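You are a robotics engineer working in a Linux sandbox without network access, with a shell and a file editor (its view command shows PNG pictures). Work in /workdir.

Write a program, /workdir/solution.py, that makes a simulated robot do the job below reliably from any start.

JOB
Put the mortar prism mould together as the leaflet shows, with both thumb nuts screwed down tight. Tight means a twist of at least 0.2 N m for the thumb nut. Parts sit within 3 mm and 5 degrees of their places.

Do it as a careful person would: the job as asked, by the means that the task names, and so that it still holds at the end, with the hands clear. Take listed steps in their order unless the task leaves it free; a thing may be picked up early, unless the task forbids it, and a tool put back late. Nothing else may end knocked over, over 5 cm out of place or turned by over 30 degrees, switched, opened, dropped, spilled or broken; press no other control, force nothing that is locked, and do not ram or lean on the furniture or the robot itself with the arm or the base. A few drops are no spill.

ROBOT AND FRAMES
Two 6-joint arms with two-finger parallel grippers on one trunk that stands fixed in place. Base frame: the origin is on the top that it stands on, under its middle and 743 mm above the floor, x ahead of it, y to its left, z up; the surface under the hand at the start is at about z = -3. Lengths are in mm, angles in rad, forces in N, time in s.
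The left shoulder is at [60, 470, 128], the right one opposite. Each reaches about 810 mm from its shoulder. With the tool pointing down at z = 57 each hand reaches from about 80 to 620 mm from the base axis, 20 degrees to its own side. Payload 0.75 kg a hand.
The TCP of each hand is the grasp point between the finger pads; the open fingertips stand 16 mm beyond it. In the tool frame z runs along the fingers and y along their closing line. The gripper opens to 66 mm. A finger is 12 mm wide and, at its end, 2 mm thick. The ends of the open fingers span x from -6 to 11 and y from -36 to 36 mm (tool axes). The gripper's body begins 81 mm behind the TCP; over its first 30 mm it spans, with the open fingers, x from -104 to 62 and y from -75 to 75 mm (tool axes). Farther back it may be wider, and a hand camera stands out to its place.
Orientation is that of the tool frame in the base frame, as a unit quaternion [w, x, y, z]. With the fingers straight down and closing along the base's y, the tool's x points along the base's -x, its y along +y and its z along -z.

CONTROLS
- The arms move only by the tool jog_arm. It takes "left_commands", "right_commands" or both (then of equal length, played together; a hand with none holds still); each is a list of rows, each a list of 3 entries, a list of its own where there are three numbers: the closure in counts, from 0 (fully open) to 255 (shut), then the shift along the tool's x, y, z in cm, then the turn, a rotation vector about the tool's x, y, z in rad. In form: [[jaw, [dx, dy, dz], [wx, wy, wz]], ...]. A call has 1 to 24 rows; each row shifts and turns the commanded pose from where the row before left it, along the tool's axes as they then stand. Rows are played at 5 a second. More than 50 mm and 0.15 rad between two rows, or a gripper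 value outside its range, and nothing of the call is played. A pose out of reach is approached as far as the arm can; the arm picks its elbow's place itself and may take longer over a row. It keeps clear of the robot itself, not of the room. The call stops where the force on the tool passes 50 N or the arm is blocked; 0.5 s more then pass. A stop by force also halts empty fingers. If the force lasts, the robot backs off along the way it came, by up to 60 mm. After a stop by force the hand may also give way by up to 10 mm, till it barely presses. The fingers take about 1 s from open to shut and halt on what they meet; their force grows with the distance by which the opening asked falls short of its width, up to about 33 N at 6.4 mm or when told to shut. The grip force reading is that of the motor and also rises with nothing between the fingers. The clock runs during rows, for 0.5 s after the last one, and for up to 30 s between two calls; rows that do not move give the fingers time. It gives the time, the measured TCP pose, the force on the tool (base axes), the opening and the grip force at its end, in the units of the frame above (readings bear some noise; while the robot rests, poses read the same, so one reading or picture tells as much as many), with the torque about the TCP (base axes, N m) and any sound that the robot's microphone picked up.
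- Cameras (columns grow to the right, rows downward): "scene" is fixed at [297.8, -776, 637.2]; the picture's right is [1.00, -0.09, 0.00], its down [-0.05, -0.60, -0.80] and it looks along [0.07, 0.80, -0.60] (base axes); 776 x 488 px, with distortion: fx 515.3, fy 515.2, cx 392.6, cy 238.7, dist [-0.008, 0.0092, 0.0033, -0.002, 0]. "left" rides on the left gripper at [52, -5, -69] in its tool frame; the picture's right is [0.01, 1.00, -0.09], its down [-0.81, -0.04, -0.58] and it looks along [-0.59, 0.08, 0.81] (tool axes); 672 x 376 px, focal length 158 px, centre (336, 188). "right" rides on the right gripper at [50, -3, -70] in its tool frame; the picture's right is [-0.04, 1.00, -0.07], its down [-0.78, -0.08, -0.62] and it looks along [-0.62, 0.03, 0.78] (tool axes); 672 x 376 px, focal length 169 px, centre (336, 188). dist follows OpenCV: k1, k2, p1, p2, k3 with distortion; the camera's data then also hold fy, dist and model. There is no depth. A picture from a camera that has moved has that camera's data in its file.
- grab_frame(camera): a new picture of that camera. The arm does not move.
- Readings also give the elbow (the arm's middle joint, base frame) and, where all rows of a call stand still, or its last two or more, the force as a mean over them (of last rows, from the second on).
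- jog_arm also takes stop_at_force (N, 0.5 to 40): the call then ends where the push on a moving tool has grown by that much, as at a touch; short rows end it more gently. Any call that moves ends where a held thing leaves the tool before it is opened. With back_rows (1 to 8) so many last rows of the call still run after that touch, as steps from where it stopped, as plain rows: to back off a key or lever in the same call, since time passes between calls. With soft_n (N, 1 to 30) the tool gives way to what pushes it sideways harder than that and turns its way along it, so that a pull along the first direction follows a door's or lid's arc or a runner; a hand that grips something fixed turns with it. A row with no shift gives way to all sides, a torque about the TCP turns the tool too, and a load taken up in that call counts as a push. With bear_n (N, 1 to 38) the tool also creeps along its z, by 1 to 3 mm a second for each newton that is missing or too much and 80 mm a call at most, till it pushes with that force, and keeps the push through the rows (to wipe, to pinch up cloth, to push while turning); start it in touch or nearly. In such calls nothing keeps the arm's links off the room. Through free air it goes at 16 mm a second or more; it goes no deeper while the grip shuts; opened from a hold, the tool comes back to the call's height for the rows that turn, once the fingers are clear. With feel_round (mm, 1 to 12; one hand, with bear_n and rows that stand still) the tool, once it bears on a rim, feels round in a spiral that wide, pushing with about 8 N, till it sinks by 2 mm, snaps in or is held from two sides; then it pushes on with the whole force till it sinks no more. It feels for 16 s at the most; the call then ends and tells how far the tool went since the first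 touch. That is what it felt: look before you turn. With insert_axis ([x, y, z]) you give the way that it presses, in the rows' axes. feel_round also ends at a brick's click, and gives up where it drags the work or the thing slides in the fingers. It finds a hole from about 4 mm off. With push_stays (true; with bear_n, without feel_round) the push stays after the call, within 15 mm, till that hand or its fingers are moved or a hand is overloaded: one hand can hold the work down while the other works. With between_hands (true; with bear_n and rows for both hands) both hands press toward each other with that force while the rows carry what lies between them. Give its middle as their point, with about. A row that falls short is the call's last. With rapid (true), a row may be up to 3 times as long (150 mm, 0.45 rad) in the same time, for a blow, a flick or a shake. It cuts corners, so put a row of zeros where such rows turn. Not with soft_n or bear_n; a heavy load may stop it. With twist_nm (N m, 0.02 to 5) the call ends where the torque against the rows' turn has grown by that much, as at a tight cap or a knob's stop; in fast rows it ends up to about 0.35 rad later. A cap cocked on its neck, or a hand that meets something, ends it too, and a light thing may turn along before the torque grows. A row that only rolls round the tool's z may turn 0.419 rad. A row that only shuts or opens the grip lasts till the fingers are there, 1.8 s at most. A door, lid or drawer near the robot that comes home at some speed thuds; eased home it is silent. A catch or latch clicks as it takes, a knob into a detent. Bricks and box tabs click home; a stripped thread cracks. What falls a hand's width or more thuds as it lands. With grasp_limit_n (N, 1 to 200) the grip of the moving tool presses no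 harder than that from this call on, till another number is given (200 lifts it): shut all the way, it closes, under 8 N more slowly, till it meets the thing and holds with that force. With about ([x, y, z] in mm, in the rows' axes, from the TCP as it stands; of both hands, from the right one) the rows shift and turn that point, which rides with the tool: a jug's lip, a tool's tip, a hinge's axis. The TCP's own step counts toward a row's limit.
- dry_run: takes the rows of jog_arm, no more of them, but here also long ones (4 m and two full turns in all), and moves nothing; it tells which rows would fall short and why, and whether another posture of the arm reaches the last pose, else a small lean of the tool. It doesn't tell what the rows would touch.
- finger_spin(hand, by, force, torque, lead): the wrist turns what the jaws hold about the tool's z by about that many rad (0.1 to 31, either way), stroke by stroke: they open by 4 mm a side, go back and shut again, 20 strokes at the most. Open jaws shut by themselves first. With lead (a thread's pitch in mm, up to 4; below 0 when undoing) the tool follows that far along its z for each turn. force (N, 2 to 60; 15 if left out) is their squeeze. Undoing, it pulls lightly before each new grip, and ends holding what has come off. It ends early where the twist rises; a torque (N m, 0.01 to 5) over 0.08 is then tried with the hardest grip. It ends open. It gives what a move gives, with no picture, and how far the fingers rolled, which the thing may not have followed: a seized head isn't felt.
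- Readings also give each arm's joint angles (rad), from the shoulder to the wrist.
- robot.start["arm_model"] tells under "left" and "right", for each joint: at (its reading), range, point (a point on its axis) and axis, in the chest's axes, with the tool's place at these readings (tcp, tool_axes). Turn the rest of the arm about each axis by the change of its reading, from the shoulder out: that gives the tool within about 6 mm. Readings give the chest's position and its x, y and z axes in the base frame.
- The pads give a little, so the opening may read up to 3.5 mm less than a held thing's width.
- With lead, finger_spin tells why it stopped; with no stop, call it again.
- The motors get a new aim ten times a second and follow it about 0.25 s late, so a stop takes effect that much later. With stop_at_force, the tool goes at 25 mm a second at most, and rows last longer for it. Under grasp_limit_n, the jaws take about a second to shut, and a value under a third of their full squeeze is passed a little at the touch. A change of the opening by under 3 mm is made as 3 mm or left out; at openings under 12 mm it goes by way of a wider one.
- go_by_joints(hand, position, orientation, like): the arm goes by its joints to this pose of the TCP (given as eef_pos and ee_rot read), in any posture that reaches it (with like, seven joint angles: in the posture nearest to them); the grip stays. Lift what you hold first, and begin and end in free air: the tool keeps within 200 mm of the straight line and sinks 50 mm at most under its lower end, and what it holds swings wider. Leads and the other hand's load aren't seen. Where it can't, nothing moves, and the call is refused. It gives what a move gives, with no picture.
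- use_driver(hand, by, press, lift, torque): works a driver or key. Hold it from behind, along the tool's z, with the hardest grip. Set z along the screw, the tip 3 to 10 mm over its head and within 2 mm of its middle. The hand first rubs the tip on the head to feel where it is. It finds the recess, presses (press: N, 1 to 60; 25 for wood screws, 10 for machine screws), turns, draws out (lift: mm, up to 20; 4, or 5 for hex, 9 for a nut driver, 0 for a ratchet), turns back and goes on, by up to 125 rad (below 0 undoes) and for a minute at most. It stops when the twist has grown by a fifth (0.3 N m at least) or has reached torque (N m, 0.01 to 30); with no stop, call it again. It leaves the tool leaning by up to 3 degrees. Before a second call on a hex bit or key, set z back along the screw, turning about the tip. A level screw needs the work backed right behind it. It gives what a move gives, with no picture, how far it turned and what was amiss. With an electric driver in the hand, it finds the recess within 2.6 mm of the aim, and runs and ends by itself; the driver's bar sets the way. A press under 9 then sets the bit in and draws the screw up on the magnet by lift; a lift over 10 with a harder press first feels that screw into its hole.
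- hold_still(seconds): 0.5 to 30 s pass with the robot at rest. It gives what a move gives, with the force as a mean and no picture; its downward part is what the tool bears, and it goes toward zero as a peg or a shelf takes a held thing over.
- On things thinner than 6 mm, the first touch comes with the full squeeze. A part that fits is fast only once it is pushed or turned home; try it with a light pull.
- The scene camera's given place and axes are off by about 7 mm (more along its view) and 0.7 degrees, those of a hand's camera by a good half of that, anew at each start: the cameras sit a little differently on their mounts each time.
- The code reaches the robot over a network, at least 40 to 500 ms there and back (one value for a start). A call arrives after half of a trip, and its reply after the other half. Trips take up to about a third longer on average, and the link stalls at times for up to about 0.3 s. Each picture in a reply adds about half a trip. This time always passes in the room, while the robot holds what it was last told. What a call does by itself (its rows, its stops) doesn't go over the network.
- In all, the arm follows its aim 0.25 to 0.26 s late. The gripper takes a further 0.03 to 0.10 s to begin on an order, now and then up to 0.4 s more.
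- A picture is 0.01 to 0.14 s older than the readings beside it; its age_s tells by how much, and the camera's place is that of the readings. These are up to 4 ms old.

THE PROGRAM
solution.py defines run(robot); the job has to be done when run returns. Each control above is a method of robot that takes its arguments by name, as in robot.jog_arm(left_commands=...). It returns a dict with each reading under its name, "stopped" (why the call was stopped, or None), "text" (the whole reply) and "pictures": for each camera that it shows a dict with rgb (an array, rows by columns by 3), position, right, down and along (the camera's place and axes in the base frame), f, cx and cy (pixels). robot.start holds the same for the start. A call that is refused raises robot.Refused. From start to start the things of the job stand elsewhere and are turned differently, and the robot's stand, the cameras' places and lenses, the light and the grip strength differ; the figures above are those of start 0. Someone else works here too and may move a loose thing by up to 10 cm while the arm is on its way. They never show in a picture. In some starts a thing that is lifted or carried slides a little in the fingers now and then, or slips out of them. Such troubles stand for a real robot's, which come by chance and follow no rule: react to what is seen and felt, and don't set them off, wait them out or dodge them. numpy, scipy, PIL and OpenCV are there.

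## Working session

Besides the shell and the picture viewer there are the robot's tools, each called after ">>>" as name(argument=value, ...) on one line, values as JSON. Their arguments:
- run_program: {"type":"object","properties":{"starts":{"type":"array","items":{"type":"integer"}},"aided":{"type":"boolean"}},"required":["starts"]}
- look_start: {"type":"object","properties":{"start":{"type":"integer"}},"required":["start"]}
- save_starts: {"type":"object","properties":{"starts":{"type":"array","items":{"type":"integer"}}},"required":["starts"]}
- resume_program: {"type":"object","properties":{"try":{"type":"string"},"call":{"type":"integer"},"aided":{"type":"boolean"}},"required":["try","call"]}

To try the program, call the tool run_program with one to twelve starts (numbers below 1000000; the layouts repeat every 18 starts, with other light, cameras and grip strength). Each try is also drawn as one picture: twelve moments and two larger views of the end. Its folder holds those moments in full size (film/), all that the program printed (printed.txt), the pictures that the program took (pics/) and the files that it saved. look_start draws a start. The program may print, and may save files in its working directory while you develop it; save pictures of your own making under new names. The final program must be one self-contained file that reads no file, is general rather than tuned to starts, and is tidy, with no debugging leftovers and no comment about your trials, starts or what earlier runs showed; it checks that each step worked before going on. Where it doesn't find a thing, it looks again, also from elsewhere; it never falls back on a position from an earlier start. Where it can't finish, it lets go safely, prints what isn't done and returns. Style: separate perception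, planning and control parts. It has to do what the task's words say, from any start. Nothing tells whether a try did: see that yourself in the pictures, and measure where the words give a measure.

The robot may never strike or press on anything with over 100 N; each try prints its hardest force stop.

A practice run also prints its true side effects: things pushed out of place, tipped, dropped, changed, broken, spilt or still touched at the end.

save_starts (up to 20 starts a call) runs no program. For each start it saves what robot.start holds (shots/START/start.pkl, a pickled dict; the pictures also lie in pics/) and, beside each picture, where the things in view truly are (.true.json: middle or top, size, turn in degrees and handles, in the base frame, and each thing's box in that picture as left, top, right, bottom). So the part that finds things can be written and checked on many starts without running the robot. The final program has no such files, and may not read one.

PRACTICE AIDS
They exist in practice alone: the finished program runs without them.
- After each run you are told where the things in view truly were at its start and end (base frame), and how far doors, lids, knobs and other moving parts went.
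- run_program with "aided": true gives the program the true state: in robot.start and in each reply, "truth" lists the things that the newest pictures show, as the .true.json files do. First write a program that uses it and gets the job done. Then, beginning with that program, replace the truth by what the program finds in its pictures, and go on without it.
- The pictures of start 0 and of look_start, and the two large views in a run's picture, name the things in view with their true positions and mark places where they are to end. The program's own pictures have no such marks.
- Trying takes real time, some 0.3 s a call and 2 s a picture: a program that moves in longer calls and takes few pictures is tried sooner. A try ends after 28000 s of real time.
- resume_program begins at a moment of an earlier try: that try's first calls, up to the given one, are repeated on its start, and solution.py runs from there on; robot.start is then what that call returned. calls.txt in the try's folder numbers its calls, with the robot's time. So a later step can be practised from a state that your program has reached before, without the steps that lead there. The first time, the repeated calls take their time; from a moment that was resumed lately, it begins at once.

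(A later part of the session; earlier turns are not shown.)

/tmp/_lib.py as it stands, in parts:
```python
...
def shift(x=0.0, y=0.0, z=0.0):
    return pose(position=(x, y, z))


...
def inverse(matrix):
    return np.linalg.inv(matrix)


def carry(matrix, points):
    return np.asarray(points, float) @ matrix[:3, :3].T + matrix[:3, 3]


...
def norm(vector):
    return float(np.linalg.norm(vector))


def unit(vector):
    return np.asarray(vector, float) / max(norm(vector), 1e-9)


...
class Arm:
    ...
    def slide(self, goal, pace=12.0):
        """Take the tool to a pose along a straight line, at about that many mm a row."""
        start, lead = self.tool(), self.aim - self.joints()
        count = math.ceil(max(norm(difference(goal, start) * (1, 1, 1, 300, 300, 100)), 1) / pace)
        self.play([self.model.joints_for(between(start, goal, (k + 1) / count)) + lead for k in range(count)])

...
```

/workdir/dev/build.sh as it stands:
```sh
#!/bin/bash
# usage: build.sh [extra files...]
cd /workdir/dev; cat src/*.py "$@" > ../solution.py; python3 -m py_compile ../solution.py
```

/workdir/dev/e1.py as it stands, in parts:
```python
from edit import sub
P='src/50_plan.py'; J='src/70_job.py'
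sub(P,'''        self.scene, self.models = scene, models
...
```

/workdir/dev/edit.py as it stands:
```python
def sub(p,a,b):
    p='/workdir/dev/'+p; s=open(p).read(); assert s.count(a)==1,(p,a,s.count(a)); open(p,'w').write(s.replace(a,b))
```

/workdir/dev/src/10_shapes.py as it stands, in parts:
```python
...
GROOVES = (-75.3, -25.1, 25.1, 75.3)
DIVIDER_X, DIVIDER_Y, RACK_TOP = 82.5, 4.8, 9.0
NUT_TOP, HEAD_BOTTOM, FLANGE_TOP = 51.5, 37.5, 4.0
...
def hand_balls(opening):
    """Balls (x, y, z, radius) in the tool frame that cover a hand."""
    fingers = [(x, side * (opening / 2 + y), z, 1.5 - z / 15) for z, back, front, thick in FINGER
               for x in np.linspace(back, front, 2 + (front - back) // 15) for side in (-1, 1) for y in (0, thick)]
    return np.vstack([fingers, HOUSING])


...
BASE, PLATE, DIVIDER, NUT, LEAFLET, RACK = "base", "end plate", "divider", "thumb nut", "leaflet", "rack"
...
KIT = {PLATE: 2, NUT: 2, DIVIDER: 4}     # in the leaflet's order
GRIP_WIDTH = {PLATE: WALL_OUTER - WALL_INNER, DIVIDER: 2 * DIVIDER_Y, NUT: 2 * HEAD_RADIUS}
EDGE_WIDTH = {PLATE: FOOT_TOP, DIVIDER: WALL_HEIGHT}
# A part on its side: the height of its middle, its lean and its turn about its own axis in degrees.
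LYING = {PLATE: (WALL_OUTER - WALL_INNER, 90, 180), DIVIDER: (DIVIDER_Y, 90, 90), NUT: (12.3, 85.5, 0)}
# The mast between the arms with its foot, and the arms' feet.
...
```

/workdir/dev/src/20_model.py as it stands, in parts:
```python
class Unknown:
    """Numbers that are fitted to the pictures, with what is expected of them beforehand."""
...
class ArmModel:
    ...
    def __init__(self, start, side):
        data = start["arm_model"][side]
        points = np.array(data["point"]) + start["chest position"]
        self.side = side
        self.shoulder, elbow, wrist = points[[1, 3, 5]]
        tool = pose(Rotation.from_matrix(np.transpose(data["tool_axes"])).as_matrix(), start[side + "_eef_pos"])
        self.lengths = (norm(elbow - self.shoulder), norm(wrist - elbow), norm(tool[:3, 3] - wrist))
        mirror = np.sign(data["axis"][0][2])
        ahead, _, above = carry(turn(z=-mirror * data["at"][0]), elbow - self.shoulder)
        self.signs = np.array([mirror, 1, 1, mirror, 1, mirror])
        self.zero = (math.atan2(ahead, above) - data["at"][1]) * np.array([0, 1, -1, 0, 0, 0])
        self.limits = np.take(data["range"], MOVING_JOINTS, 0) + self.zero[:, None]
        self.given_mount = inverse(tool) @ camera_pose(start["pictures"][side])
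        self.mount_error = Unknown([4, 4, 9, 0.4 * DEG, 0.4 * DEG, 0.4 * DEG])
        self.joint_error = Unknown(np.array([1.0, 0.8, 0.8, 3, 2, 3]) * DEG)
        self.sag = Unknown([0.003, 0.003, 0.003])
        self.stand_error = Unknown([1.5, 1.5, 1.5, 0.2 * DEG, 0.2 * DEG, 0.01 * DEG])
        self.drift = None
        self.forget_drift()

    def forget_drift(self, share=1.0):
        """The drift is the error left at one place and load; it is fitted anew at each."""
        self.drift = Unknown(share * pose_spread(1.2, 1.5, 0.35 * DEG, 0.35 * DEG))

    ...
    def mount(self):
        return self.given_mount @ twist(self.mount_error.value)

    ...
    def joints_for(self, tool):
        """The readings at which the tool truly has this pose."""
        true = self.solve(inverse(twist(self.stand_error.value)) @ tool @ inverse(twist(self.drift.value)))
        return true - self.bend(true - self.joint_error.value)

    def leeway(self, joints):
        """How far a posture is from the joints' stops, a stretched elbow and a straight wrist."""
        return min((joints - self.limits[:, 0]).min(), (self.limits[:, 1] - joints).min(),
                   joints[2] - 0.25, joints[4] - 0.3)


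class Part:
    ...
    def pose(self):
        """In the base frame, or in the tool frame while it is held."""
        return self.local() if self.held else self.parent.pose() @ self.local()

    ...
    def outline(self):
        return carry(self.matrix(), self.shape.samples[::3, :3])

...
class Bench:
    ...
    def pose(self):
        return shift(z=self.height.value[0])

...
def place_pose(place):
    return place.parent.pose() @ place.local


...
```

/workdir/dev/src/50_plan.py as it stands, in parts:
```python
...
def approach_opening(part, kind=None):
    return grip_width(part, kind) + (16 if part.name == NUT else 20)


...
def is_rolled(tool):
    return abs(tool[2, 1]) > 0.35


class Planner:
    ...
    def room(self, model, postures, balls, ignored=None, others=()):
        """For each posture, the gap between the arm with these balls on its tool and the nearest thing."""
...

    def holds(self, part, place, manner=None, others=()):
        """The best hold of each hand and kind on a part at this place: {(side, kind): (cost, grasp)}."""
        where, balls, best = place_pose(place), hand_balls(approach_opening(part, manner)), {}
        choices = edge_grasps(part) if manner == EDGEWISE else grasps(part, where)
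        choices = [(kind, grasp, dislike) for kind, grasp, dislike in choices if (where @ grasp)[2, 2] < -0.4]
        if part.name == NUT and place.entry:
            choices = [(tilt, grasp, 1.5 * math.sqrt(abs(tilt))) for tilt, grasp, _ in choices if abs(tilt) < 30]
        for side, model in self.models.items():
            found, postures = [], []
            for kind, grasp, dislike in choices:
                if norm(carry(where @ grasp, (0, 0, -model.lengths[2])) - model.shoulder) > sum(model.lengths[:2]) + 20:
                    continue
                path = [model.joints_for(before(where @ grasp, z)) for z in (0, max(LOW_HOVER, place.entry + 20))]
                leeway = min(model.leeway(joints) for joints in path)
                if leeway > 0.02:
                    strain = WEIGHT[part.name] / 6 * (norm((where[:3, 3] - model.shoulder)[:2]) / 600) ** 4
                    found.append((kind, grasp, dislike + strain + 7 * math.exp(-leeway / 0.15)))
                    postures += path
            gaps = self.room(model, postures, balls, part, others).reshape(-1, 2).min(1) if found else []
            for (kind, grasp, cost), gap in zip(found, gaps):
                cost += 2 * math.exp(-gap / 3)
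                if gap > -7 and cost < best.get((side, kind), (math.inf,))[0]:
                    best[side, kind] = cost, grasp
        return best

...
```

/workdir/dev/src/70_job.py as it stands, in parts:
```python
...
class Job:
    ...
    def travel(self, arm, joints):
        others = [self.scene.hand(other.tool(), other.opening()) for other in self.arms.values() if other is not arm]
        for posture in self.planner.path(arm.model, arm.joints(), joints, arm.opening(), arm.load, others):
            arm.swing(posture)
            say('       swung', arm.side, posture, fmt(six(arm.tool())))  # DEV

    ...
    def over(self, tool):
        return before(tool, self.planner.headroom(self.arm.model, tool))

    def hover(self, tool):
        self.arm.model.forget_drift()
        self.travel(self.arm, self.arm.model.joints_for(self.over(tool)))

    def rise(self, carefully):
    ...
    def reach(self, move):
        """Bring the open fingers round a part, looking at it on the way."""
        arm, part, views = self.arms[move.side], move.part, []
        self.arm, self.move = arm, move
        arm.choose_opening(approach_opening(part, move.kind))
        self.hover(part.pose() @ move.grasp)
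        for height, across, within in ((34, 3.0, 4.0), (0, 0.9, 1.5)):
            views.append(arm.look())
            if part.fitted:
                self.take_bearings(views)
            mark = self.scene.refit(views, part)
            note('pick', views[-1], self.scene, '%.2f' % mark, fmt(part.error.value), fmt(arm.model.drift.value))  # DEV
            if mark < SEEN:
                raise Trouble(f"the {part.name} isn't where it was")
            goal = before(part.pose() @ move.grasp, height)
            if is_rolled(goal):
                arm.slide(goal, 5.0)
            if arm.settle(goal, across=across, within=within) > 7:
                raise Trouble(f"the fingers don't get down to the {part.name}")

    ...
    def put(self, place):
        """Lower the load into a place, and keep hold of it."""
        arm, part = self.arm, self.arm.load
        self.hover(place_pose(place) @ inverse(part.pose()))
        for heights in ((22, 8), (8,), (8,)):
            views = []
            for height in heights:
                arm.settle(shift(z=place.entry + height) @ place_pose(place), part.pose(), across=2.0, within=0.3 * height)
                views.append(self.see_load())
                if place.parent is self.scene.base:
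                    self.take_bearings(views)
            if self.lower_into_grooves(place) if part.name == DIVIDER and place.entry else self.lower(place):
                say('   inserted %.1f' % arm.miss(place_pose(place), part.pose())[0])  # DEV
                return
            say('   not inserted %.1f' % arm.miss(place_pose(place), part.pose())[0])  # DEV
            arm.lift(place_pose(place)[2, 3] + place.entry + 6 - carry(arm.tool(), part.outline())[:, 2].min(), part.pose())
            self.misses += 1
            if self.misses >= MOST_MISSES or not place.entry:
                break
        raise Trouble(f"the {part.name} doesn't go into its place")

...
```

View /tmp/a.png

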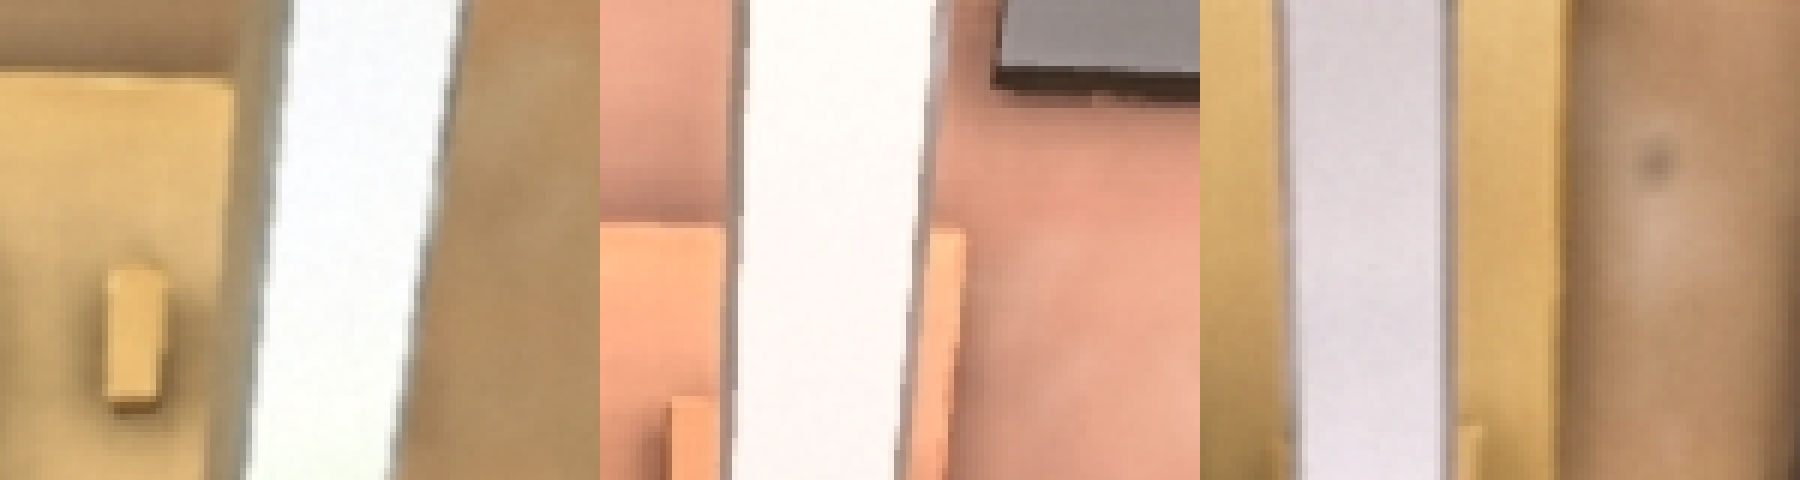

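```bash
cd /workdir/dev; cat > /tmp/ed.py <<'E'
from edit import sub
sub('src/10_shapes.py','DIVIDER_X, DIVIDER_Y, RACK_TOP = 82.5, 4.8, 9.0','DIVIDER_X, DIVIDER_Y, CHAMFER, RACK_TOP = 82.5, 4.35, 0.5, 9.0')
sub('src/10_shapes.py','DIVIDER: 2 * DIVIDER_Y, NUT','DIVIDER: 2 * (DIVIDER_Y + CHAMFER), NUT')
sub('src/10_shapes.py','DIVIDER: (DIVIDER_Y, 90, 90)','DIVIDER: (DIVIDER_Y + 2 * CHAMFER, 90, 90)')
sub('src/50_plan.py','''    def holds(self, part, place, manner=None, others=()):''','''    def outlook(self, model, tool, part):
        """This pose of a tool, drawn back till its camera sees both ends of a part."""
        back = shift(*8 * unit(tool[:3, 0] * (1, 1, 0)))
        for _ in range(10):
            seen, joints = carry(inverse(tool @ model.mount()), part.outline()), model.joints_for(back @ tool)
            if ((-seen[:, 1] / seen[:, 2]).max() < 0.75 * model.half_view or model.leeway(joints) < 0
                    or self.room(model, [joints], hand_balls(approach_opening(part)))[0] < 15):
                break
            tool = back @ tool
        return tool

    def holds(self, part, place, manner=None, others=()):''')
sub('src/20_model.py','''        self.mount_error = Unknown(''','''        self.half_view = start["pictures"][side]["cy"] / start["pictures"][side]["f"]
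        self.mount_error = Unknown(''')
sub('src/70_job.py','''    def hover(self, tool):
        self.arm.model.forget_drift()
        self.travel(self.arm, self.arm.model.joints_for(self.over(tool)))
''','''    def go_to(self, tool):
        self.arm.model.forget_drift()
        self.travel(self.arm, self.arm.model.joints_for(tool))
''')
sub('src/70_job.py','''        self.hover(part.pose() @ move.grasp)
''','''        start = self.over(part.pose() @ move.grasp)
        self.go_to(self.planner.outlook(arm.model, start, part) if part.name == DIVIDER and not is_rolled(start) else start)
''')
sub('src/70_job.py','''            if is_rolled(goal):
                arm.slide(goal, 5.0)
''','''            if is_rolled(goal) or (height and norm((goal - arm.tool())[:2, 3]) > 12):
                arm.slide(goal, 5.0)
''')
sub('src/70_job.py','''        self.hover(place_pose(place) @ inverse(part.pose()))''','''        self.go_to(self.over(place_pose(place) @ inverse(part.pose())))''')
E
PYTHONPATH=. python3 /tmp/ed.py; grep -n "hover(" src/*.py dev*.py; sed -n 140,220p src/20_model.py
```

```text
    @property
    def size(self):
        return self.scale.value[0]

    @property
    def fitted(self):
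        return self.seat is not None

    @property
    def held(self):
        return isinstance(self.parent, ArmModel)

    def local(self):
        return self.pivot @ twist(self.error.value) @ self.anchor

    def pose(self):
        """In the base frame, or in the tool frame while it is held."""
        return self.local() if self.held else self.parent.pose() @ self.local()

    def matrix(self):
        """Like pose, for points of the unscaled shape."""
        return self.pose() * (self.size, self.size, self.size, 1)

    def middle(self):
        return carry(self.matrix(), self.shape.middle)

    def outline(self):
        return carry(self.matrix(), self.shape.samples[::3, :3])

    def distance(self, points):
        return self.size * self.shape.distance(carry(inverse(self.matrix()), points))

    def unknowns(self):
        return [self.error, self.scale] + ([] if self.held else self.parent.unknowns())


class Bench:
    def __init__(self):
        self.height = Unknown(6.0, -3.0)

    def pose(self):
        return shift(z=self.height.value[0])

    def unknowns(self):
        return [self.height]


# A place for a part: its pose on the parent, and the height over it from which something guides it.
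Place = namedtuple("Place", "parent local entry")


def place_pose(place):
    return place.parent.pose() @ place.local


def resting_place(part):
    return Place(part.parent, part.local(), 0)


def seats(base, name):
    """The places that the leaflet gives to the parts of this name."""
    if name == DIVIDER:
        return [Place(base, shift(y=y * base.size), WALL_HEIGHT * base.size) for y in GROOVES]
    height = FOOT_TOP * (name == NUT)
    return [Place(base, turn(z=yaw) @ shift(STUD_X * base.size, 0, height * base.size), (STUD_TOP + 1.7 - height) * base.size)
            for yaw in (0, math.pi)]


def height_over(part, place):
    return part.middle()[2] - carry(place_pose(place), part.size * part.shape.middle)[2]


def is_in(part, seat):
    """Whether a part sits in a seat. A nut need only have the stud in its bore."""
    relative = inverse(place_pose(seat)) @ part.matrix()
    if part.name == NUT:
        return norm(relative[:2, 3]) < 3.5 and relative[2, 3] < 10 * part.size and lean(part.pose()) < 12 * DEG
    stray = part.size * part.shape.distance(carry(relative, part.shape.samples[:, :3]) / part.size).max()
    return stray < 4.5                       # what misses its pins or grooves is further off
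```

```bash
cd /workdir/dev; ./build.sh devhooks.py devrun.py
```

```text
(no output)
```

>>> run_program(starts=[32,33,34,35,62,63,65], aided=true)

```text
start 32: the program ran to its end; ended at 1173 s after 967 calls; force stops 0; side effects: none; picture: runs/027_start32/film.png
truly, at the start (base frame, mm): mould base middle [227.0, 18.0, 11.0], turned 77.0 degrees; end plate middle [479.0, -145.0, 15.0], turned -43.0 degrees; end plate middle [337.0, -269.0, 15.0], turned 133.0 degrees; mould divider middle [287.0, 361.0, 23.0], turned 6.0 degrees; mould divider middle [292.0, 318.0, 23.0], turned 6.0 degrees; mould divider middle [296.0, 276.0, 23.0], turned 6.0 degrees; mould divider middle [301.0, 233.0, 23.0], turned 6.0 degrees; thumb nut middle [476.0, 303.0, 8.0], turned -7.0 degrees; thumb nut middle [438.0, 208.0, 12.0], turned -78.0 degrees; leaflet middle [698.0, 80.0, 121.0], turned -85.0 degrees
truly, at the end (base frame, mm): mould base middle [227.0, 18.0, 11.0], turned 77.0 degrees; end plate middle [249.0, 111.0, 28.0], turned 77.0 degrees; end plate middle [205.0, -74.0, 28.0], turned -103.0 degrees; mould divider middle [159.0, 35.0, 28.0], turned -103.0 degrees; mould divider middle [250.0, 14.0, 28.0], turned 77.0 degrees; mould divider middle [295.0, 3.0, 28.0], turned 77.0 degrees; mould divider middle [205.0, 24.0, 28.0], turned -103.0 degrees; thumb nut middle [204.0, -82.0, 39.0], turned 9.0 degrees; thumb nut middle [250.0, 119.0, 39.0], turned -118.0 degrees
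Trouble: the right arm was stopped in row 6 (right hand): the held thing left the tool; the commanded pose is now the measured one.
Trouble: the left arm was stopped in row 1 (left hand): the held thing left the tool; the commanded pose is now the measured one.
END True []

start 33: the program ran to its end; ended at 260 s after 171 calls; force stops 9, the hardest at 50 N; side effects: prism end is still touched; picture: runs/027_start33/film.png
truly, at the start (base frame, mm): mould base middle [194.0, -84.0, 12.0], turned 97.0 degrees; end plate middle [504.0, -34.0, 16.0], turned 39.0 degrees; end plate middle [210.0, -348.0, 16.0], turned -147.0 degrees; mould divider middle [278.0, 318.0, 24.0], turned 2.0 degrees; mould divider middle [287.0, 274.0, 24.0], turned 1.0 degrees; mould divider middle [288.0, 229.0, 24.0], turned 1.0 degrees; mould divider middle [289.0, 185.0, 24.0], turned 1.0 degrees; thumb nut middle [487.0, 282.0, 9.0], turned 41.0 degrees; thumb nut middle [289.0, 382.0, 9.0], turned 99.0 degrees; leaflet middle [674.0, -72.0, 123.0], turned -88.0 degrees
truly, at the end (base frame, mm): mould base middle [194.0, -84.0, 12.0], turned 97.0 degrees; end plate middle [494.0, 46.0, 17.0], turned -9.0 degrees; end plate middle [207.0, -182.0, 29.0], turned -83.0 degrees; mould divider middle [278.0, 318.0, 24.0], turned 2.0 degrees; mould divider middle [287.0, 274.0, 24.0], turned 1.0 degrees; mould divider middle [288.0, 229.0, 24.0], turned 1.0 degrees; mould divider middle [289.0, 185.0, 24.0], turned 1.0 degrees; thumb nut middle [487.0, 282.0, 9.0], turned 41.0 degrees; thumb nut middle [289.0, 382.0, 9.0], turned 99.0 degrees; leaflet middle [674.0, -72.0, 123.0], turned -88.0 degrees
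Trouble: the left arm was stopped in row 1 (left hand): the force on the tool passed its limit at 50 N (the readings are from after the stop); the commanded pose is now the measured one.
Trouble: the left arm was stopped in row 3 (left hand): the force on the tool passed its limit at 50 N (the readings are from after the stop); the commanded pose is now the measured one.
Trouble: the left arm was stopped in row 11 (left hand): the force on the tool passed its limit at 50 N (the readings are from after the stop); the commanded pose is now the measured one.
Trouble: the left arm was stopped in row 1 (left hand): the force on the tool passed its limit at 50 N (the readings are from after the stop); the commanded pose is now the measured one.
Trouble: the left arm was stopped in row 1 (left hand): the force on the tool passed its limit at 50 N (the readings are from after the stop); the commanded pose is now the measured one.
Trouble: the left arm was stopped in row 8 (left hand): the force on the tool passed its limit at 50 N (the readings are from after the stop); the commanded pose is now the measured one.
Trouble: the left arm was stopped in row 1 (left hand): the force on the tool passed its limit at 50 N (the readings are from after the stop); the commanded pose is now the measured one.
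Trouble: the left arm was stopped in row 5 (left hand): the force on the tool passed its limit at 50 N (the readings are from after the stop); the commanded pose is now the measured one.
Trouble: the left arm was stopped in row 9 (left hand): the force on the tool passed its limit at 50 N (the readings are from after the stop); the commanded pose is now the measured one.
END False ['end plate', 'thumb nut', 'thumb nut', 'divider', 'divider', 'divider', 'divider']

start 34: the program ran to its end; ended at 1267 s after 948 calls; force stops 0; side effects: none; picture: runs/027_start34/film.png
truly, at the start (base frame, mm): mould base middle [225.0, 64.0, 14.0], turned -169.0 degrees; end plate middle [442.0, -191.0, 18.0], turned -56.0 degrees; end plate middle [268.0, -259.0, 18.0], turned -175.0 degrees; mould divider middle [301.0, 385.0, 27.0], turned 1.0 degrees; mould divider middle [301.0, 339.0, 27.0], turned 1.0 degrees; mould divider middle [302.0, 294.0, 27.0], turned 1.0 degrees; mould divider middle [314.0, 247.0, 27.0], turned 1.0 degrees; thumb nut middle [481.0, 430.0, 11.0], turned 144.0 degrees; thumb nut middle [452.0, -10.0, 11.0], turned 135.0 degrees; leaflet middle [607.0, 141.0, 124.0], turned -95.0 degrees
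truly, at the end (base frame, mm): mould base middle [225.0, 63.0, 14.0], turned -169.0 degrees; end plate middle [325.0, 84.0, 32.0], turned 11.0 degrees; end plate middle [125.0, 43.0, 32.0], turned -169.0 degrees; mould divider middle [210.0, 137.0, 32.0], turned 12.0 degrees; mould divider middle [219.0, 88.0, 32.0], turned 12.0 degrees; mould divider middle [229.0, 39.0, 32.0], turned -168.0 degrees; mould divider middle [239.0, -10.0, 32.0], turned -168.0 degrees; thumb nut middle [116.0, 41.0, 44.0], turned 28.0 degrees; thumb nut middle [333.0, 85.0, 44.0], turned -65.0 degrees
END True []

start 35: the program ran to its end; ended at 1513 s after 1123 calls; force stops 0; side effects: none; picture: runs/027_start35/film.png
truly, at the start (base frame, mm): mould base middle [348.0, 23.0, 8.0], turned -39.0 degrees; end plate middle [238.0, -155.0, 11.0], turned 107.0 degrees; end plate middle [208.0, -365.0, 11.0], turned 6.0 degrees; mould divider middle [319.0, 357.0, 20.0], turned -5.0 degrees; mould divider middle [311.0, 313.0, 20.0], turned -5.0 degrees; mould divider middle [307.0, 270.0, 20.0], turned -5.0 degrees; mould divider middle [303.0, 226.0, 20.0], turned -5.0 degrees; thumb nut middle [446.0, 411.0, 5.0], turned -123.0 degrees; thumb nut middle [498.0, 248.0, 5.0], turned -138.0 degrees; leaflet middle [657.0, -39.0, 126.0], turned -88.0 degrees
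truly, at the end (base frame, mm): mould base middle [346.0, 38.0, 8.0], turned -37.0 degrees; end plate middle [423.0, -21.0, 25.0], turned -37.0 degrees; end plate middle [268.0, 98.0, 25.0], turned 143.0 degrees; mould divider middle [302.0, -18.0, 25.0], turned 143.0 degrees; mould divider middle [331.0, 20.0, 25.0], turned 143.0 degrees; mould divider middle [389.0, 95.0, 25.0], turned -38.0 degrees; mould divider middle [360.0, 58.0, 25.0], turned -37.0 degrees; thumb nut middle [262.0, 102.0, 36.0], turned -179.0 degrees; thumb nut middle [430.0, -25.0, 36.0], turned 49.0 degrees
Trouble: the left arm doesn't follow its aim.
Trouble: the divider doesn't go into its place.
END True []

start 62: the program ran to its end; ended at 1383 s after 1202 calls; force stops 0; side effects: none; picture: runs/027_start62/film.png
truly, at the start (base frame, mm): mould base middle [310.0, -62.0, 9.0], turned -37.0 degrees; end plate middle [335.0, -291.0, 13.0], turned -86.0 degrees; end plate middle [352.0, -382.0, 13.0], turned -50.0 degrees; mould divider middle [306.0, 283.0, 21.0], turned 0.0 degrees; mould divider middle [311.0, 236.0, 21.0], turned 0.0 degrees; mould divider middle [311.0, 190.0, 21.0], turned 0.0 degrees; mould divider middle [311.0, 145.0, 21.0], turned 0.0 degrees; thumb nut middle [493.0, 130.0, 9.0], turned -32.0 degrees; thumb nut middle [383.0, 337.0, 5.0], turned 8.0 degrees; leaflet middle [663.0, -16.0, 123.0], turned -83.0 degrees
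truly, at the end (base frame, mm): mould base middle [310.0, -62.0, 9.0], turned -37.0 degrees; end plate middle [228.0, -2.0, 26.0], turned 143.0 degrees; end plate middle [391.0, -124.0, 26.0], turned -36.0 degrees; mould divider middle [325.0, -43.0, 26.0], turned 143.0 degrees; mould divider middle [295.0, -82.0, 26.0], turned 143.0 degrees; mould divider middle [354.0, -3.0, 26.0], turned 143.0 degrees; mould divider middle [265.0, -122.0, 26.0], turned 143.0 degrees; thumb nut middle [398.0, -129.0, 38.0], turned 150.0 degrees; thumb nut middle [221.0, 4.0, 38.0], turned 42.0 degrees
Trouble: the divider doesn't go into its place.
Trouble: the divider doesn't go into its place.
Trouble: the divider doesn't go into its place.
END True []

start 63: the program ran to its end; ended at 1402 s after 1015 calls; force stops 0; side effects: none; picture: runs/027_start63/film.png
truly, at the start (base frame, mm): mould base middle [314.0, -98.0, 11.0], turned 85.0 degrees; end plate middle [261.0, -304.0, 16.0], turned 97.0 degrees; end plate middle [268.0, -402.0, 16.0], turned -86.0 degrees; mould divider middle [224.0, 273.0, 25.0], turned 2.0 degrees; mould divider middle [232.0, 225.0, 25.0], turned 2.0 degrees; mould divider middle [228.0, 174.0, 25.0], turned 2.0 degrees; mould divider middle [230.0, 125.0, 25.0], turned 2.0 degrees; thumb nut middle [400.0, 84.0, 8.0], turned 8.0 degrees; thumb nut middle [179.0, 304.0, 12.0], turned 84.0 degrees; leaflet middle [630.0, 33.0, 124.0], turned -87.0 degrees
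truly, at the end (base frame, mm): mould base middle [314.0, -98.0, 11.0], turned 85.0 degrees; end plate middle [323.0, 12.0, 31.0], turned 85.0 degrees; end plate middle [304.0, -208.0, 31.0], turned -95.0 degrees; mould divider middle [287.0, -96.0, 31.0], turned 85.0 degrees; mould divider middle [233.0, -91.0, 31.0], turned 85.0 degrees; mould divider middle [394.0, -106.0, 31.0], turned 85.0 degrees; mould divider middle [341.0, -101.0, 31.0], turned 85.0 degrees; thumb nut middle [324.0, 21.0, 43.0], turned 56.0 degrees; thumb nut middle [303.0, -217.0, 43.0], turned -150.0 degrees
END True []

start 65: the program ran to its end; ended at 1234 s after 853 calls; force stops 0; side effects: none; picture: runs/027_start65/film.png
truly, at the start (base frame, mm): mould base middle [163.0, -27.0, 9.0], turned -92.0 degrees; end plate middle [207.0, -253.0, 12.0], turned -113.0 degrees; end plate middle [362.0, -289.0, 12.0], turned -59.0 degrees; mould divider middle [190.0, 293.0, 21.0], turned 1.0 degrees; mould divider middle [191.0, 249.0, 21.0], turned 1.0 degrees; mould divider middle [192.0, 205.0, 21.0], turned 1.0 degrees; mould divider middle [193.0, 161.0, 21.0], turned 1.0 degrees; thumb nut middle [280.0, 384.0, 5.0], turned -101.0 degrees; thumb nut middle [372.0, 222.0, 5.0], turned -82.0 degrees; leaflet middle [573.0, -26.0, 124.0], turned -83.0 degrees
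truly, at the end (base frame, mm): mould base middle [163.0, -27.0, 9.0], turned -92.0 degrees; end plate middle [167.0, 70.0, 26.0], turned 88.0 degrees; end plate middle [160.0, -125.0, 26.0], turned -92.0 degrees; mould divider middle [140.0, -26.0, 26.0], turned -92.0 degrees; mould divider middle [234.0, -30.0, 26.0], turned 88.0 degrees; mould divider middle [187.0, -28.0, 26.0], turned -92.0 degrees; mould divider middle [92.0, -24.0, 26.0], turned -92.0 degrees; thumb nut middle [167.0, 78.0, 37.0], turned -180.0 degrees; thumb nut middle [159.0, -133.0, 37.0], turned 35.0 degrees
END True []
```

```bash
cd /workdir/dev; awk '/ROUTE end plate/{n++} n>=2' ../runs/027_start33/out.txt | sed -E 's/array\(\[([^]]*)\]\)/\1/g' | cut -c1-170 | head -60
```

```text
ROUTE end plate 90 [497.44 -40.06  11.05] [('left', (1, -30), 181.,  21.,   6.)]
       swung right [-0.3  -0.19  1.83  0.    1.51 -0.3 ] [295.4 -539.6 198.7 | 5.10 178.91 2.92]
       swung left [-0.88  1.12  0.42  0.    1.08 -0.  ] [497.1 -41.6 96.9 | 65.76 137.63 -16.49]
  [008] pick 0.75 [-1.6 1.1 0.1 | 0.06 -0.09 0.10] [0.2 0.0 1.1 | 0.28 0.02 -0.15]
       nudge [-4.1 -2.4 -0.0 | -0.67 -0.42 -0.12] rise -14.0 stir 0.0 z 79.6 press -4.1 [0.4 0.2 0.8] [ -5. -17.   7. -12.  -8.  -0.]
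       nudge [1.6 -3.8 -0.0 | -1.26 -2.17 -0.05] rise -14.0 stir 0.0 z 73.4 press -4.4 [0.2 0.1 0.7] [ -7. -28.  19.  -6. -15.   0.]
       nudge [0.1 -0.3 -0.0 | 0.01 -1.76 -0.14] rise -10.5 stir 0.0 z 62.9 press -5.3 [0.7 0.2 0.9] [ -7. -36.  21.  -6. -16.   3.]
       nudge [3.3 -0.1 -0.0 | -0.23 -1.97 0.03] rise -3.7 stir 0.0 z 60.8 press -5.0 [0.7 0.7 0.9] [ -6. -36.  19.  -3. -12.   2.]
  [009] pick 0.65 [-1.9 1.2 0.1 | 0.11 -0.10 -0.00] [0.2 0.1 1.0 | 0.41 0.07 -0.20]
       nudge [0.9 0.2 -0.0 | 0.32 -0.85 0.01] rise -14.0 stir 0.0 z 48.5 press -6.2 [0.9 0.3 1. ] [ -5. -22.   2.  -9.  -5.   1.]
       nudge [1.5 -1.5 -0.0 | 0.07 -0.24 0.16] rise -14.0 stir 0.0 z 47.5 press -3.1 [0.9 0.1 0.8] [-2. -2.  6. -8. -9. -3.]
       nudge [0.7 2.1 -0.0 | 0.97 0.60 0.32] rise -14.0 stir 0.0 z 35.8 press -1.3 [0.9 0.4 0.9] [-2.  6.  5. -5. -7.  1.]
       nudge [1.0 -0.3 -0.0 | 0.14 0.11 -0.18] rise -8.2 stir 0.0 z 24.9 press -0.9 [0.9 0.8 0.6] [-2.  2.  8. -7. -5.  3.]
       nudge [-0.4 -0.4 -0.0 | -0.16 0.24 -0.15] rise -1.1 stir 0.0 z 23.1 press -1.8 [0.9 0.9 0.5] [ -2.   1.  10. -12.  -8.   7.]
   closed 10.4 10.5529420513856 [0.0 -1.0 1.4 | -0.50 0.17 -0.01]
       nudge [0.0 0.0 0.0 | 0.00 0.00 0.00] rise 5.0 stir 0.0 z 21.9 press -3.0 [0.  0.  0.2] [ -1. -14.  -2. -13. -16.   8.]
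       nudge [0.6 -0.4 0.0 | -0.31 -0.07 -0.11] rise 5.0 stir 0.0 z 22.7 press -3.3 [0.  0.  0.3] [ -1. -23.  -7.  -6. -17.   4.]
       nudge [1.3 0.5 0.0 | -0.23 -0.19 0.11] rise 5.0 stir 0.0 z 23.2 press -6.9 [0.  0.  0.2] [ -1. -33. -13.  -3. -10.   0.]
       nudge [0.0 0.6 0.0 | -0.20 0.20 0.15] rise 5.0 stir 0.0 z 29.1 press -8.1 [0.  0.  0.7] [ -1. -42.  -2.  -8. -23.  -3.]
       nudge [-1.8 1.1 0.0 | -0.26 0.60 0.18] rise 5.0 stir 0.0 z 28.9 press -9.3 [0.  0.  0.4] [ -1. -56.  -0. -12.  -8.  -5.]
       nudge [-1.5 1.0 0.0 | -0.33 0.54 0.20] rise 5.0 stir 0.0 z 27.6 press -10.5 [0.  0.  0.3] [ -1. -69.   1. -10. -17.   2.]
       nudge [0.6 -0.1 0.0 | -0.56 -0.29 -0.27] rise 5.0 stir 0.0 z 27.1 press -14.3 [0.  0.  0.1] [ -0. -82.   5.  -8. -23.   6.]
       nudge [1.1 -0.7 0.0 | -0.76 -0.44 -0.28] rise 5.0 stir 0.0 z 27.2 press -15.3 [0.  0.  0.1] [ -0. -94.  11.  -6. -26.   1.]
   #115 jog_arm stopped in row 1 (left hand): the force on the tool passed its limit at 50 N (the readings are from after the stop); the commanded pose is now the measure
TROUBLE 115 the left arm was stopped in row 1 (left hand): the force on the tool passed its limit at 50 N (the readings are from after the stop); the commanded pose is no
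   truth differs 330 end plate [502.0, -32.0, 18.0] 39.0 1
   truth differs 19 mould divider [287.0, 274.0, 24.0] 1.0 0
   #117 jog_arm None ['stops so far: 1, the hardest at 50 N']
   #118 jog_arm None ['stops so far: 1, the hardest at 50 N']
       nudge [0.0 0.0 0.0 | 0.00 0.00 0.00] rise 5.0 stir 0.0 z 24.4 press -3.9 [0.  0.  0.1] [ -0. -10.  -8.  -2. -10.   1.]
   #119 jog_arm None ['stops so far: 1, the hardest at 50 N']
       nudge [-1.0 2.1 0.0 | 0.69 0.28 -0.03] rise 5.0 stir 0.0 z 24.9 press -7.8 [0.  0.  0.1] [ -0. -18. -16.   5.  -7.   2.]
   #120 jog_arm None ['stops so far: 1, the hardest at 50 N']
       nudge [-0.4 2.1 0.0 | 0.77 -0.01 -0.11] rise 5.0 stir 0.0 z 24.8 press -9.5 [0. 0. 0.] [ -0. -27. -25.   5.   2.   3.]
   #121 jog_arm None ['stops so far: 1, the hardest at 50 N']
       nudge [-0.9 2.0 0.0 | 0.64 0.24 -0.04] rise 5.0 stir 0.0 z 30.4 press -9.9 [0.  0.  0.6] [ -0. -36. -17.   2.  -5.   4.]
   #122 jog_arm None ['stops so far: 1, the hardest at 50 N']
   #123 jog_arm stopped in row 3 (left hand): the force on the tool passed its limit at 50 N (the readings are from after the stop); the commanded pose is now the measure
TROUBLE 123 the left arm was stopped in row 3 (left hand): the force on the tool passed its limit at 50 N (the readings are from after the stop); the commanded pose is no
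   truth differs 331 end plate [499.0, -27.0, 57.0] 38.0 4
   truth differs 19 mould divider [287.0, 274.0, 24.0] 1.0 0
   #125 jog_arm None ['stops so far: 2, the hardest at 50 N']
   #126 jog_arm None ['stops so far: 2, the hardest at 50 N']
       nudge [0.0 0.0 0.0 | 0.00 0.00 0.00] rise 5.0 stir 0.0 z 63.4 press -5.4 [0.  0.1 0. ] [  0.  -2. -16.  -2.   2.   4.]
   #127 jog_arm None ['stops so far: 2, the hardest at 50 N']
       nudge [-1.4 0.5 0.0 | 0.14 0.49 0.02] rise 5.0 stir 0.0 z 63.9 press -7.5 [0.  0.2 0. ] [ -0.  -3. -34.  -4.   8.   4.]
   #128 jog_arm None ['stops so far: 2, the hardest at 50 N']
       nudge [-1.6 1.0 0.0 | 0.35 0.51 0.01] rise 5.0 stir 0.0 z 78.1 press -7.1 [0.  0.1 0.6] [  0.  -6. -11.  -7.  -1.   4.]
   #129 jog_arm None ['stops so far: 2, the hardest at 50 N']
   #130 jog_arm stopped in row 11 (left hand): the force on the tool passed its limit at 50 N (the readings are from after the stop); the commanded pose is now the measur
TROUBLE 130 the left arm was stopped in row 11 (left hand): the force on the tool passed its limit at 50 N (the readings are from after the stop); the commanded pose is n
   truth differs 331 end plate [493.0, -21.0, 73.0] 4.0 18
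   truth differs 19 mould divider [287.0, 274.0, 24.0] 1.0 0
   #132 jog_arm None ['stops so far: 3, the hardest at 50 N']
   #133 jog_arm None ['stops so far: 3, the hardest at 50 N']
       nudge [0.0 0.0 0.0 | 0.00 0.00 0.00] rise 5.0 stir 0.0 z 75.3 press -11.3 [0.  0.6 0.6] [ -0. -10.   3.  -4. -10.   4.]
   #134 jog_arm None ['stops so far: 3, the hardest at 50 N']
       nudge [-1.0 1.4 0.0 | 0.13 -0.03 -0.02] rise 5.0 stir 0.0 z 75.9 press -7.3 [0.  0.2 0.7] [ -0. -19.   2.  -3.   7.   4.]
   #135 jog_arm None ['stops so far: 3, the hardest at 50 N']
       nudge [-0.9 1.9 0.0 | 0.22 -0.04 -0.00] rise 5.0 stir 0.0 z 74.6 press -13.6 [0.  0.1 0.6] [  0. -29.  -1.  -0.  -7.   5.]
```

View /workdir/runs/027_start33/film.png

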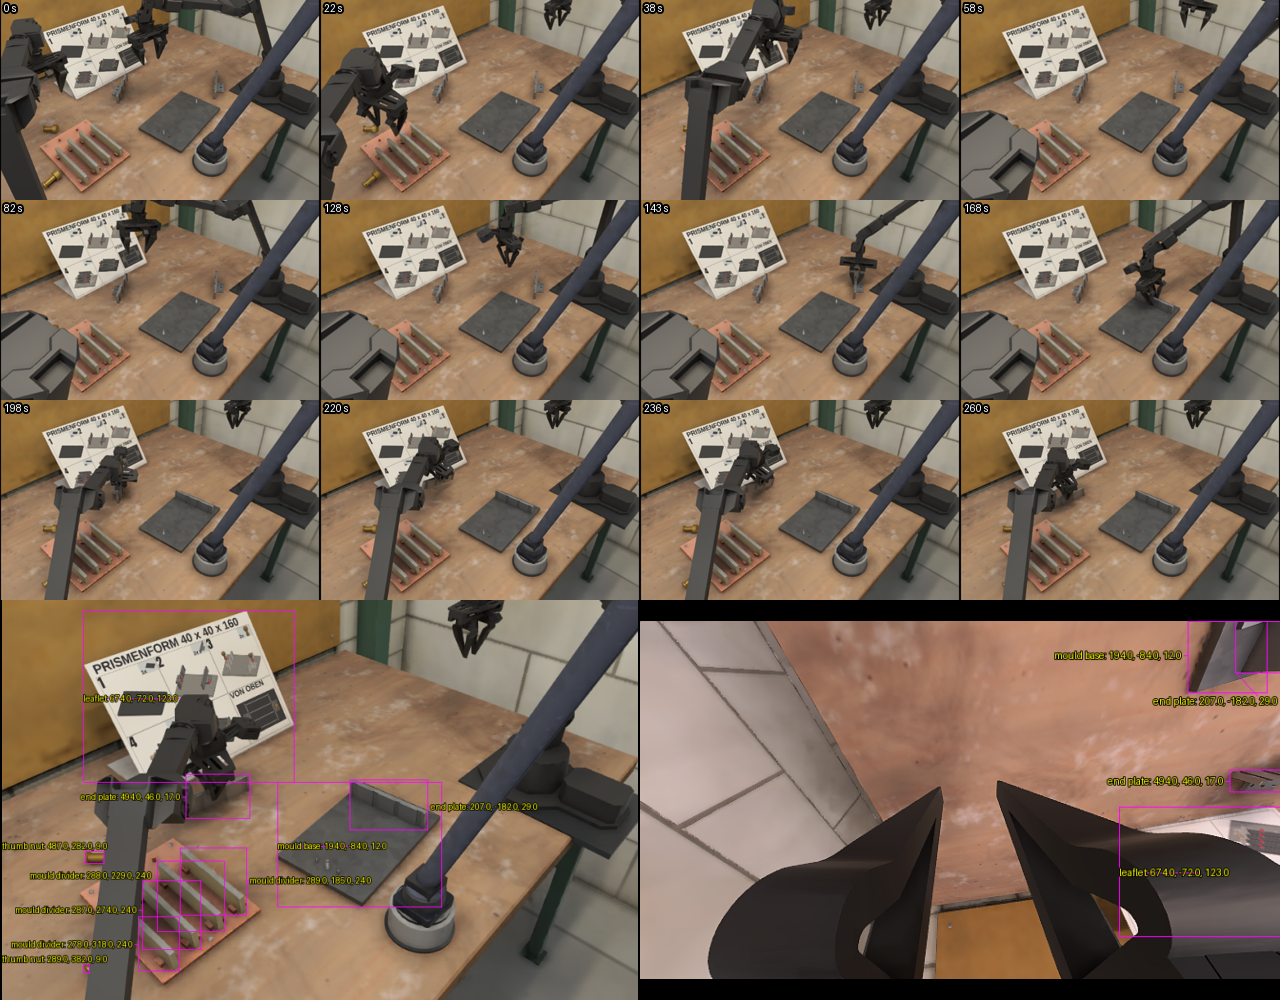

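```bash
cd /workdir/dev; cat tj.py; python3 tj.py 027_start33 left 104 150 | cut -c1-170
```

```text
exec(open('lib.py').read())
run,side,a,b=sys.argv[1],sys.argv[2],int(sys.argv[3]),int(sys.argv[4])
st,log=load(run); m=ArmModel(st,side); np.set_printoptions(precision=2)
for i in range(a-1,b):
    n,k,r=log[i]
    if n=='jog_arm' and side+'_commands' in k:
        print(i+1,len(k[side+'_commands']),k[side+'_commands'][0][0],'t%.1f'%r['t'],np.round(r[side+'_eef_pos']),m.read(r),r[side+'_gripper_width'],np.round(r[side+'_ft_force']),(r['stopped'] or '')[:60])
104 1 137 t193.2 [491. -46.  27.] [-0.88  1.14  0.62  0.03  0.85 -0.01] 31.0 [-2.  1.  2.] 
105 1 137 t194.0 [491. -46.  25.] [-0.88  1.14  0.62  0.03  0.86 -0.01] 31.0 [-12.  15.   0.] 
106 2 255 t195.4 [491. -46.  26.] [-0.88  1.14  0.62  0.03  0.86 -0.01] 10.4 [-7.  9.  1.] 
107 1 255 t196.2 [490. -46.  26.] [-0.88  1.14  0.62  0.03  0.86 -0.02] 10.4 [-13.  16.  -4.] 
108 1 255 t197.1 [490. -46.  26.] [-0.88  1.14  0.62  0.03  0.87 -0.01] 10.4 [-6.  6. -5.] 
109 1 255 t197.9 [491. -46.  27.] [-0.88  1.14  0.62  0.03  0.86 -0.01] 10.4 [-5.  7. -8.] 
110 1 255 t198.8 [493. -47.  33.] [-0.88  1.14  0.6   0.04  0.88 -0.01] 10.4 [-3.  5. -9.] 
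111 1 255 t199.6 [492. -47.  33.] [-0.88  1.14  0.6   0.04  0.88 -0.01] 10.4 [ 12. -14. -11.] 
112 1 255 t200.4 [490. -46.  31.] [-0.88  1.14  0.6   0.03  0.89 -0.02] 10.4 [ 16. -18. -12.] 
113 1 255 t201.2 [490. -45.  31.] [-0.88  1.14  0.6   0.03  0.89 -0.02] 10.4 [  9. -12. -16.] 
114 1 255 t202.1 [490. -45.  31.] [-0.88  1.14  0.6   0.03  0.89 -0.01] 10.4 [ 22. -26. -17.] 
115 1 255 t203.2 [489. -44.  27.] [-0.88  1.14  0.6   0.04  0.89 -0.01] 10.4 [-0. -0. -2.] stopped in row 1 (left hand): the force on the tool passed i
117 5 255 t204.9 [489. -44.  27.] [-0.88  1.14  0.6   0.04  0.89 -0.01] 10.4 [-0.  1. -3.] 
118 1 255 t205.7 [490. -46.  28.] [-0.88  1.14  0.6   0.03  0.88 -0.01] 10.4 [-9. 11. -5.] 
119 1 255 t206.8 [490. -46.  29.] [-0.88  1.14  0.6   0.03  0.88 -0.01] 10.4 [-5.  6. -9.] 
120 1 255 t207.6 [490. -46.  28.] [-0.88  1.14  0.6   0.03  0.88 -0.01] 10.4 [ -0.  -0. -11.] 
121 1 255 t208.4 [492. -47.  34.] [-0.88  1.14  0.58  0.04  0.89 -0.01] 10.4 [ -1.   1. -11.] 
122 6 255 t210.2 [487. -42.  70.] [-0.88  1.14  0.44  0.03  1.1  -0.01] 10.4 [ 21. -26. -18.] 
123 24 255 t211.4 [487. -40.  67.] [-0.88  1.15  0.44  0.04  1.1   0.01] 10.4 [ 1. -1. -2.] stopped in row 3 (left hand): the force on the tool passed i
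125 5 255 t213.1 [487. -40.  66.] [-0.88  1.15  0.44  0.04  1.1   0.  ] 10.4 [ 1. -1. -3.] 
126 1 255 t213.9 [488. -40.  67.] [-0.88  1.15  0.44  0.04  1.1   0.  ] 10.4 [-4.  5. -6.] 
127 1 255 t214.8 [488. -41.  68.] [-0.88  1.15  0.44  0.04  1.09  0.  ] 10.4 [-10.  14.  -8.] 
128 1 255 t215.8 [492. -45.  82.] [-0.88  1.15  0.4   0.04  1.11  0.  ] 10.4 [-6.  7. -7.] 
129 2 255 t216.8 [485. -40.  99.] [-0.88  1.15  0.33  0.03  1.21  0.01] 10.4 [-14.  18.  -9.] 
130 24 255 t219.6 [474. -28.  79.] [-0.88  1.15  0.38  0.02  1.26  0.63] 10.4 [-4.  5. -4.] stopped in row 11 (left hand): the force on the tool passed 
132 5 255 t221.4 [474. -28.  79.] [-0.88  1.15  0.38  0.02  1.26  0.63] 10.4 [-5.  5. -4.] 
133 1 255 t222.4 [476. -29.  79.] [-0.88  1.16  0.35  0.02  1.28  0.63] 10.4 [-16.  20.  -9.] 
134 1 255 t223.2 [475. -29.  80.] [-0.88  1.16  0.34  0.02  1.28  0.63] 10.4 [ 9. -8. -5.] 
135 1 255 t224.1 [473. -27.  78.] [-0.88  1.17  0.34  0.02  1.3   0.63] 10.4 [ -7.   7. -11.] 
136 1 255 t224.9 [474. -28.  80.] [-0.88  1.17  0.34  0.02  1.29  0.63] 10.4 [  9. -11.  -9.] 
137 1 255 t225.7 [474. -27.  79.] [-0.88  1.17  0.34  0.02  1.3   0.63] 10.4 [ 13. -14. -10.] 
138 1 255 t226.5 [475. -28.  79.] [-0.88  1.17  0.34  0.02  1.29  0.63] 10.4 [ 26. -31. -10.] 
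139 1 255 t227.7 [474. -27.  74.] [-0.88  1.17  0.36  0.02  1.28  0.63] 10.4 [ 2. -2. -3.] stopped in row 1 (left hand): the force on the tool passed i
141 5 255 t229.5 [474. -27.  74.] [-0.88  1.17  0.36  0.02  1.28  0.63] 10.4 [ 2. -3. -3.] 
142 1 255 t230.3 [474. -29.  73.] [-0.88  1.18  0.33  0.01  1.29  0.63] 10.4 [-15.  17.  -8.] 
143 1 255 t231.1 [474. -29.  73.] [-0.88  1.18  0.33  0.01  1.29  0.63] 10.4 [ 10. -11.  -4.] 
144 1 255 t232.0 [473. -26.  67.] [-0.88  1.18  0.35  0.02  1.29  0.63] 10.4 [ 17. -21.  -8.] 
145 1 255 t232.8 [474. -27.  68.] [-0.88  1.18  0.35  0.02  1.29  0.63] 10.4 [ 18. -22.  -9.] 
146 1 255 t233.6 [473. -26.  67.] [-0.88  1.18  0.35  0.02  1.29  0.63] 10.4 [ 28. -35.  -9.] 
147 1 255 t234.4 [472. -25.  67.] [-0.88  1.18  0.35  0.02  1.3   0.63] 10.4 [ 18. -21. -14.] 
148 1 255 t235.5 [472. -23.  61.] [-0.88  1.18  0.36  0.02  1.3   0.63] 10.4 [-5.  6. -5.] stopped in row 1 (left hand): the force on the tool passed i
150 5 255 t237.3 [472. -23.  60.] [-0.88  1.18  0.36  0.02  1.3   0.63] 10.4 [-3.  5. -3.] 
```

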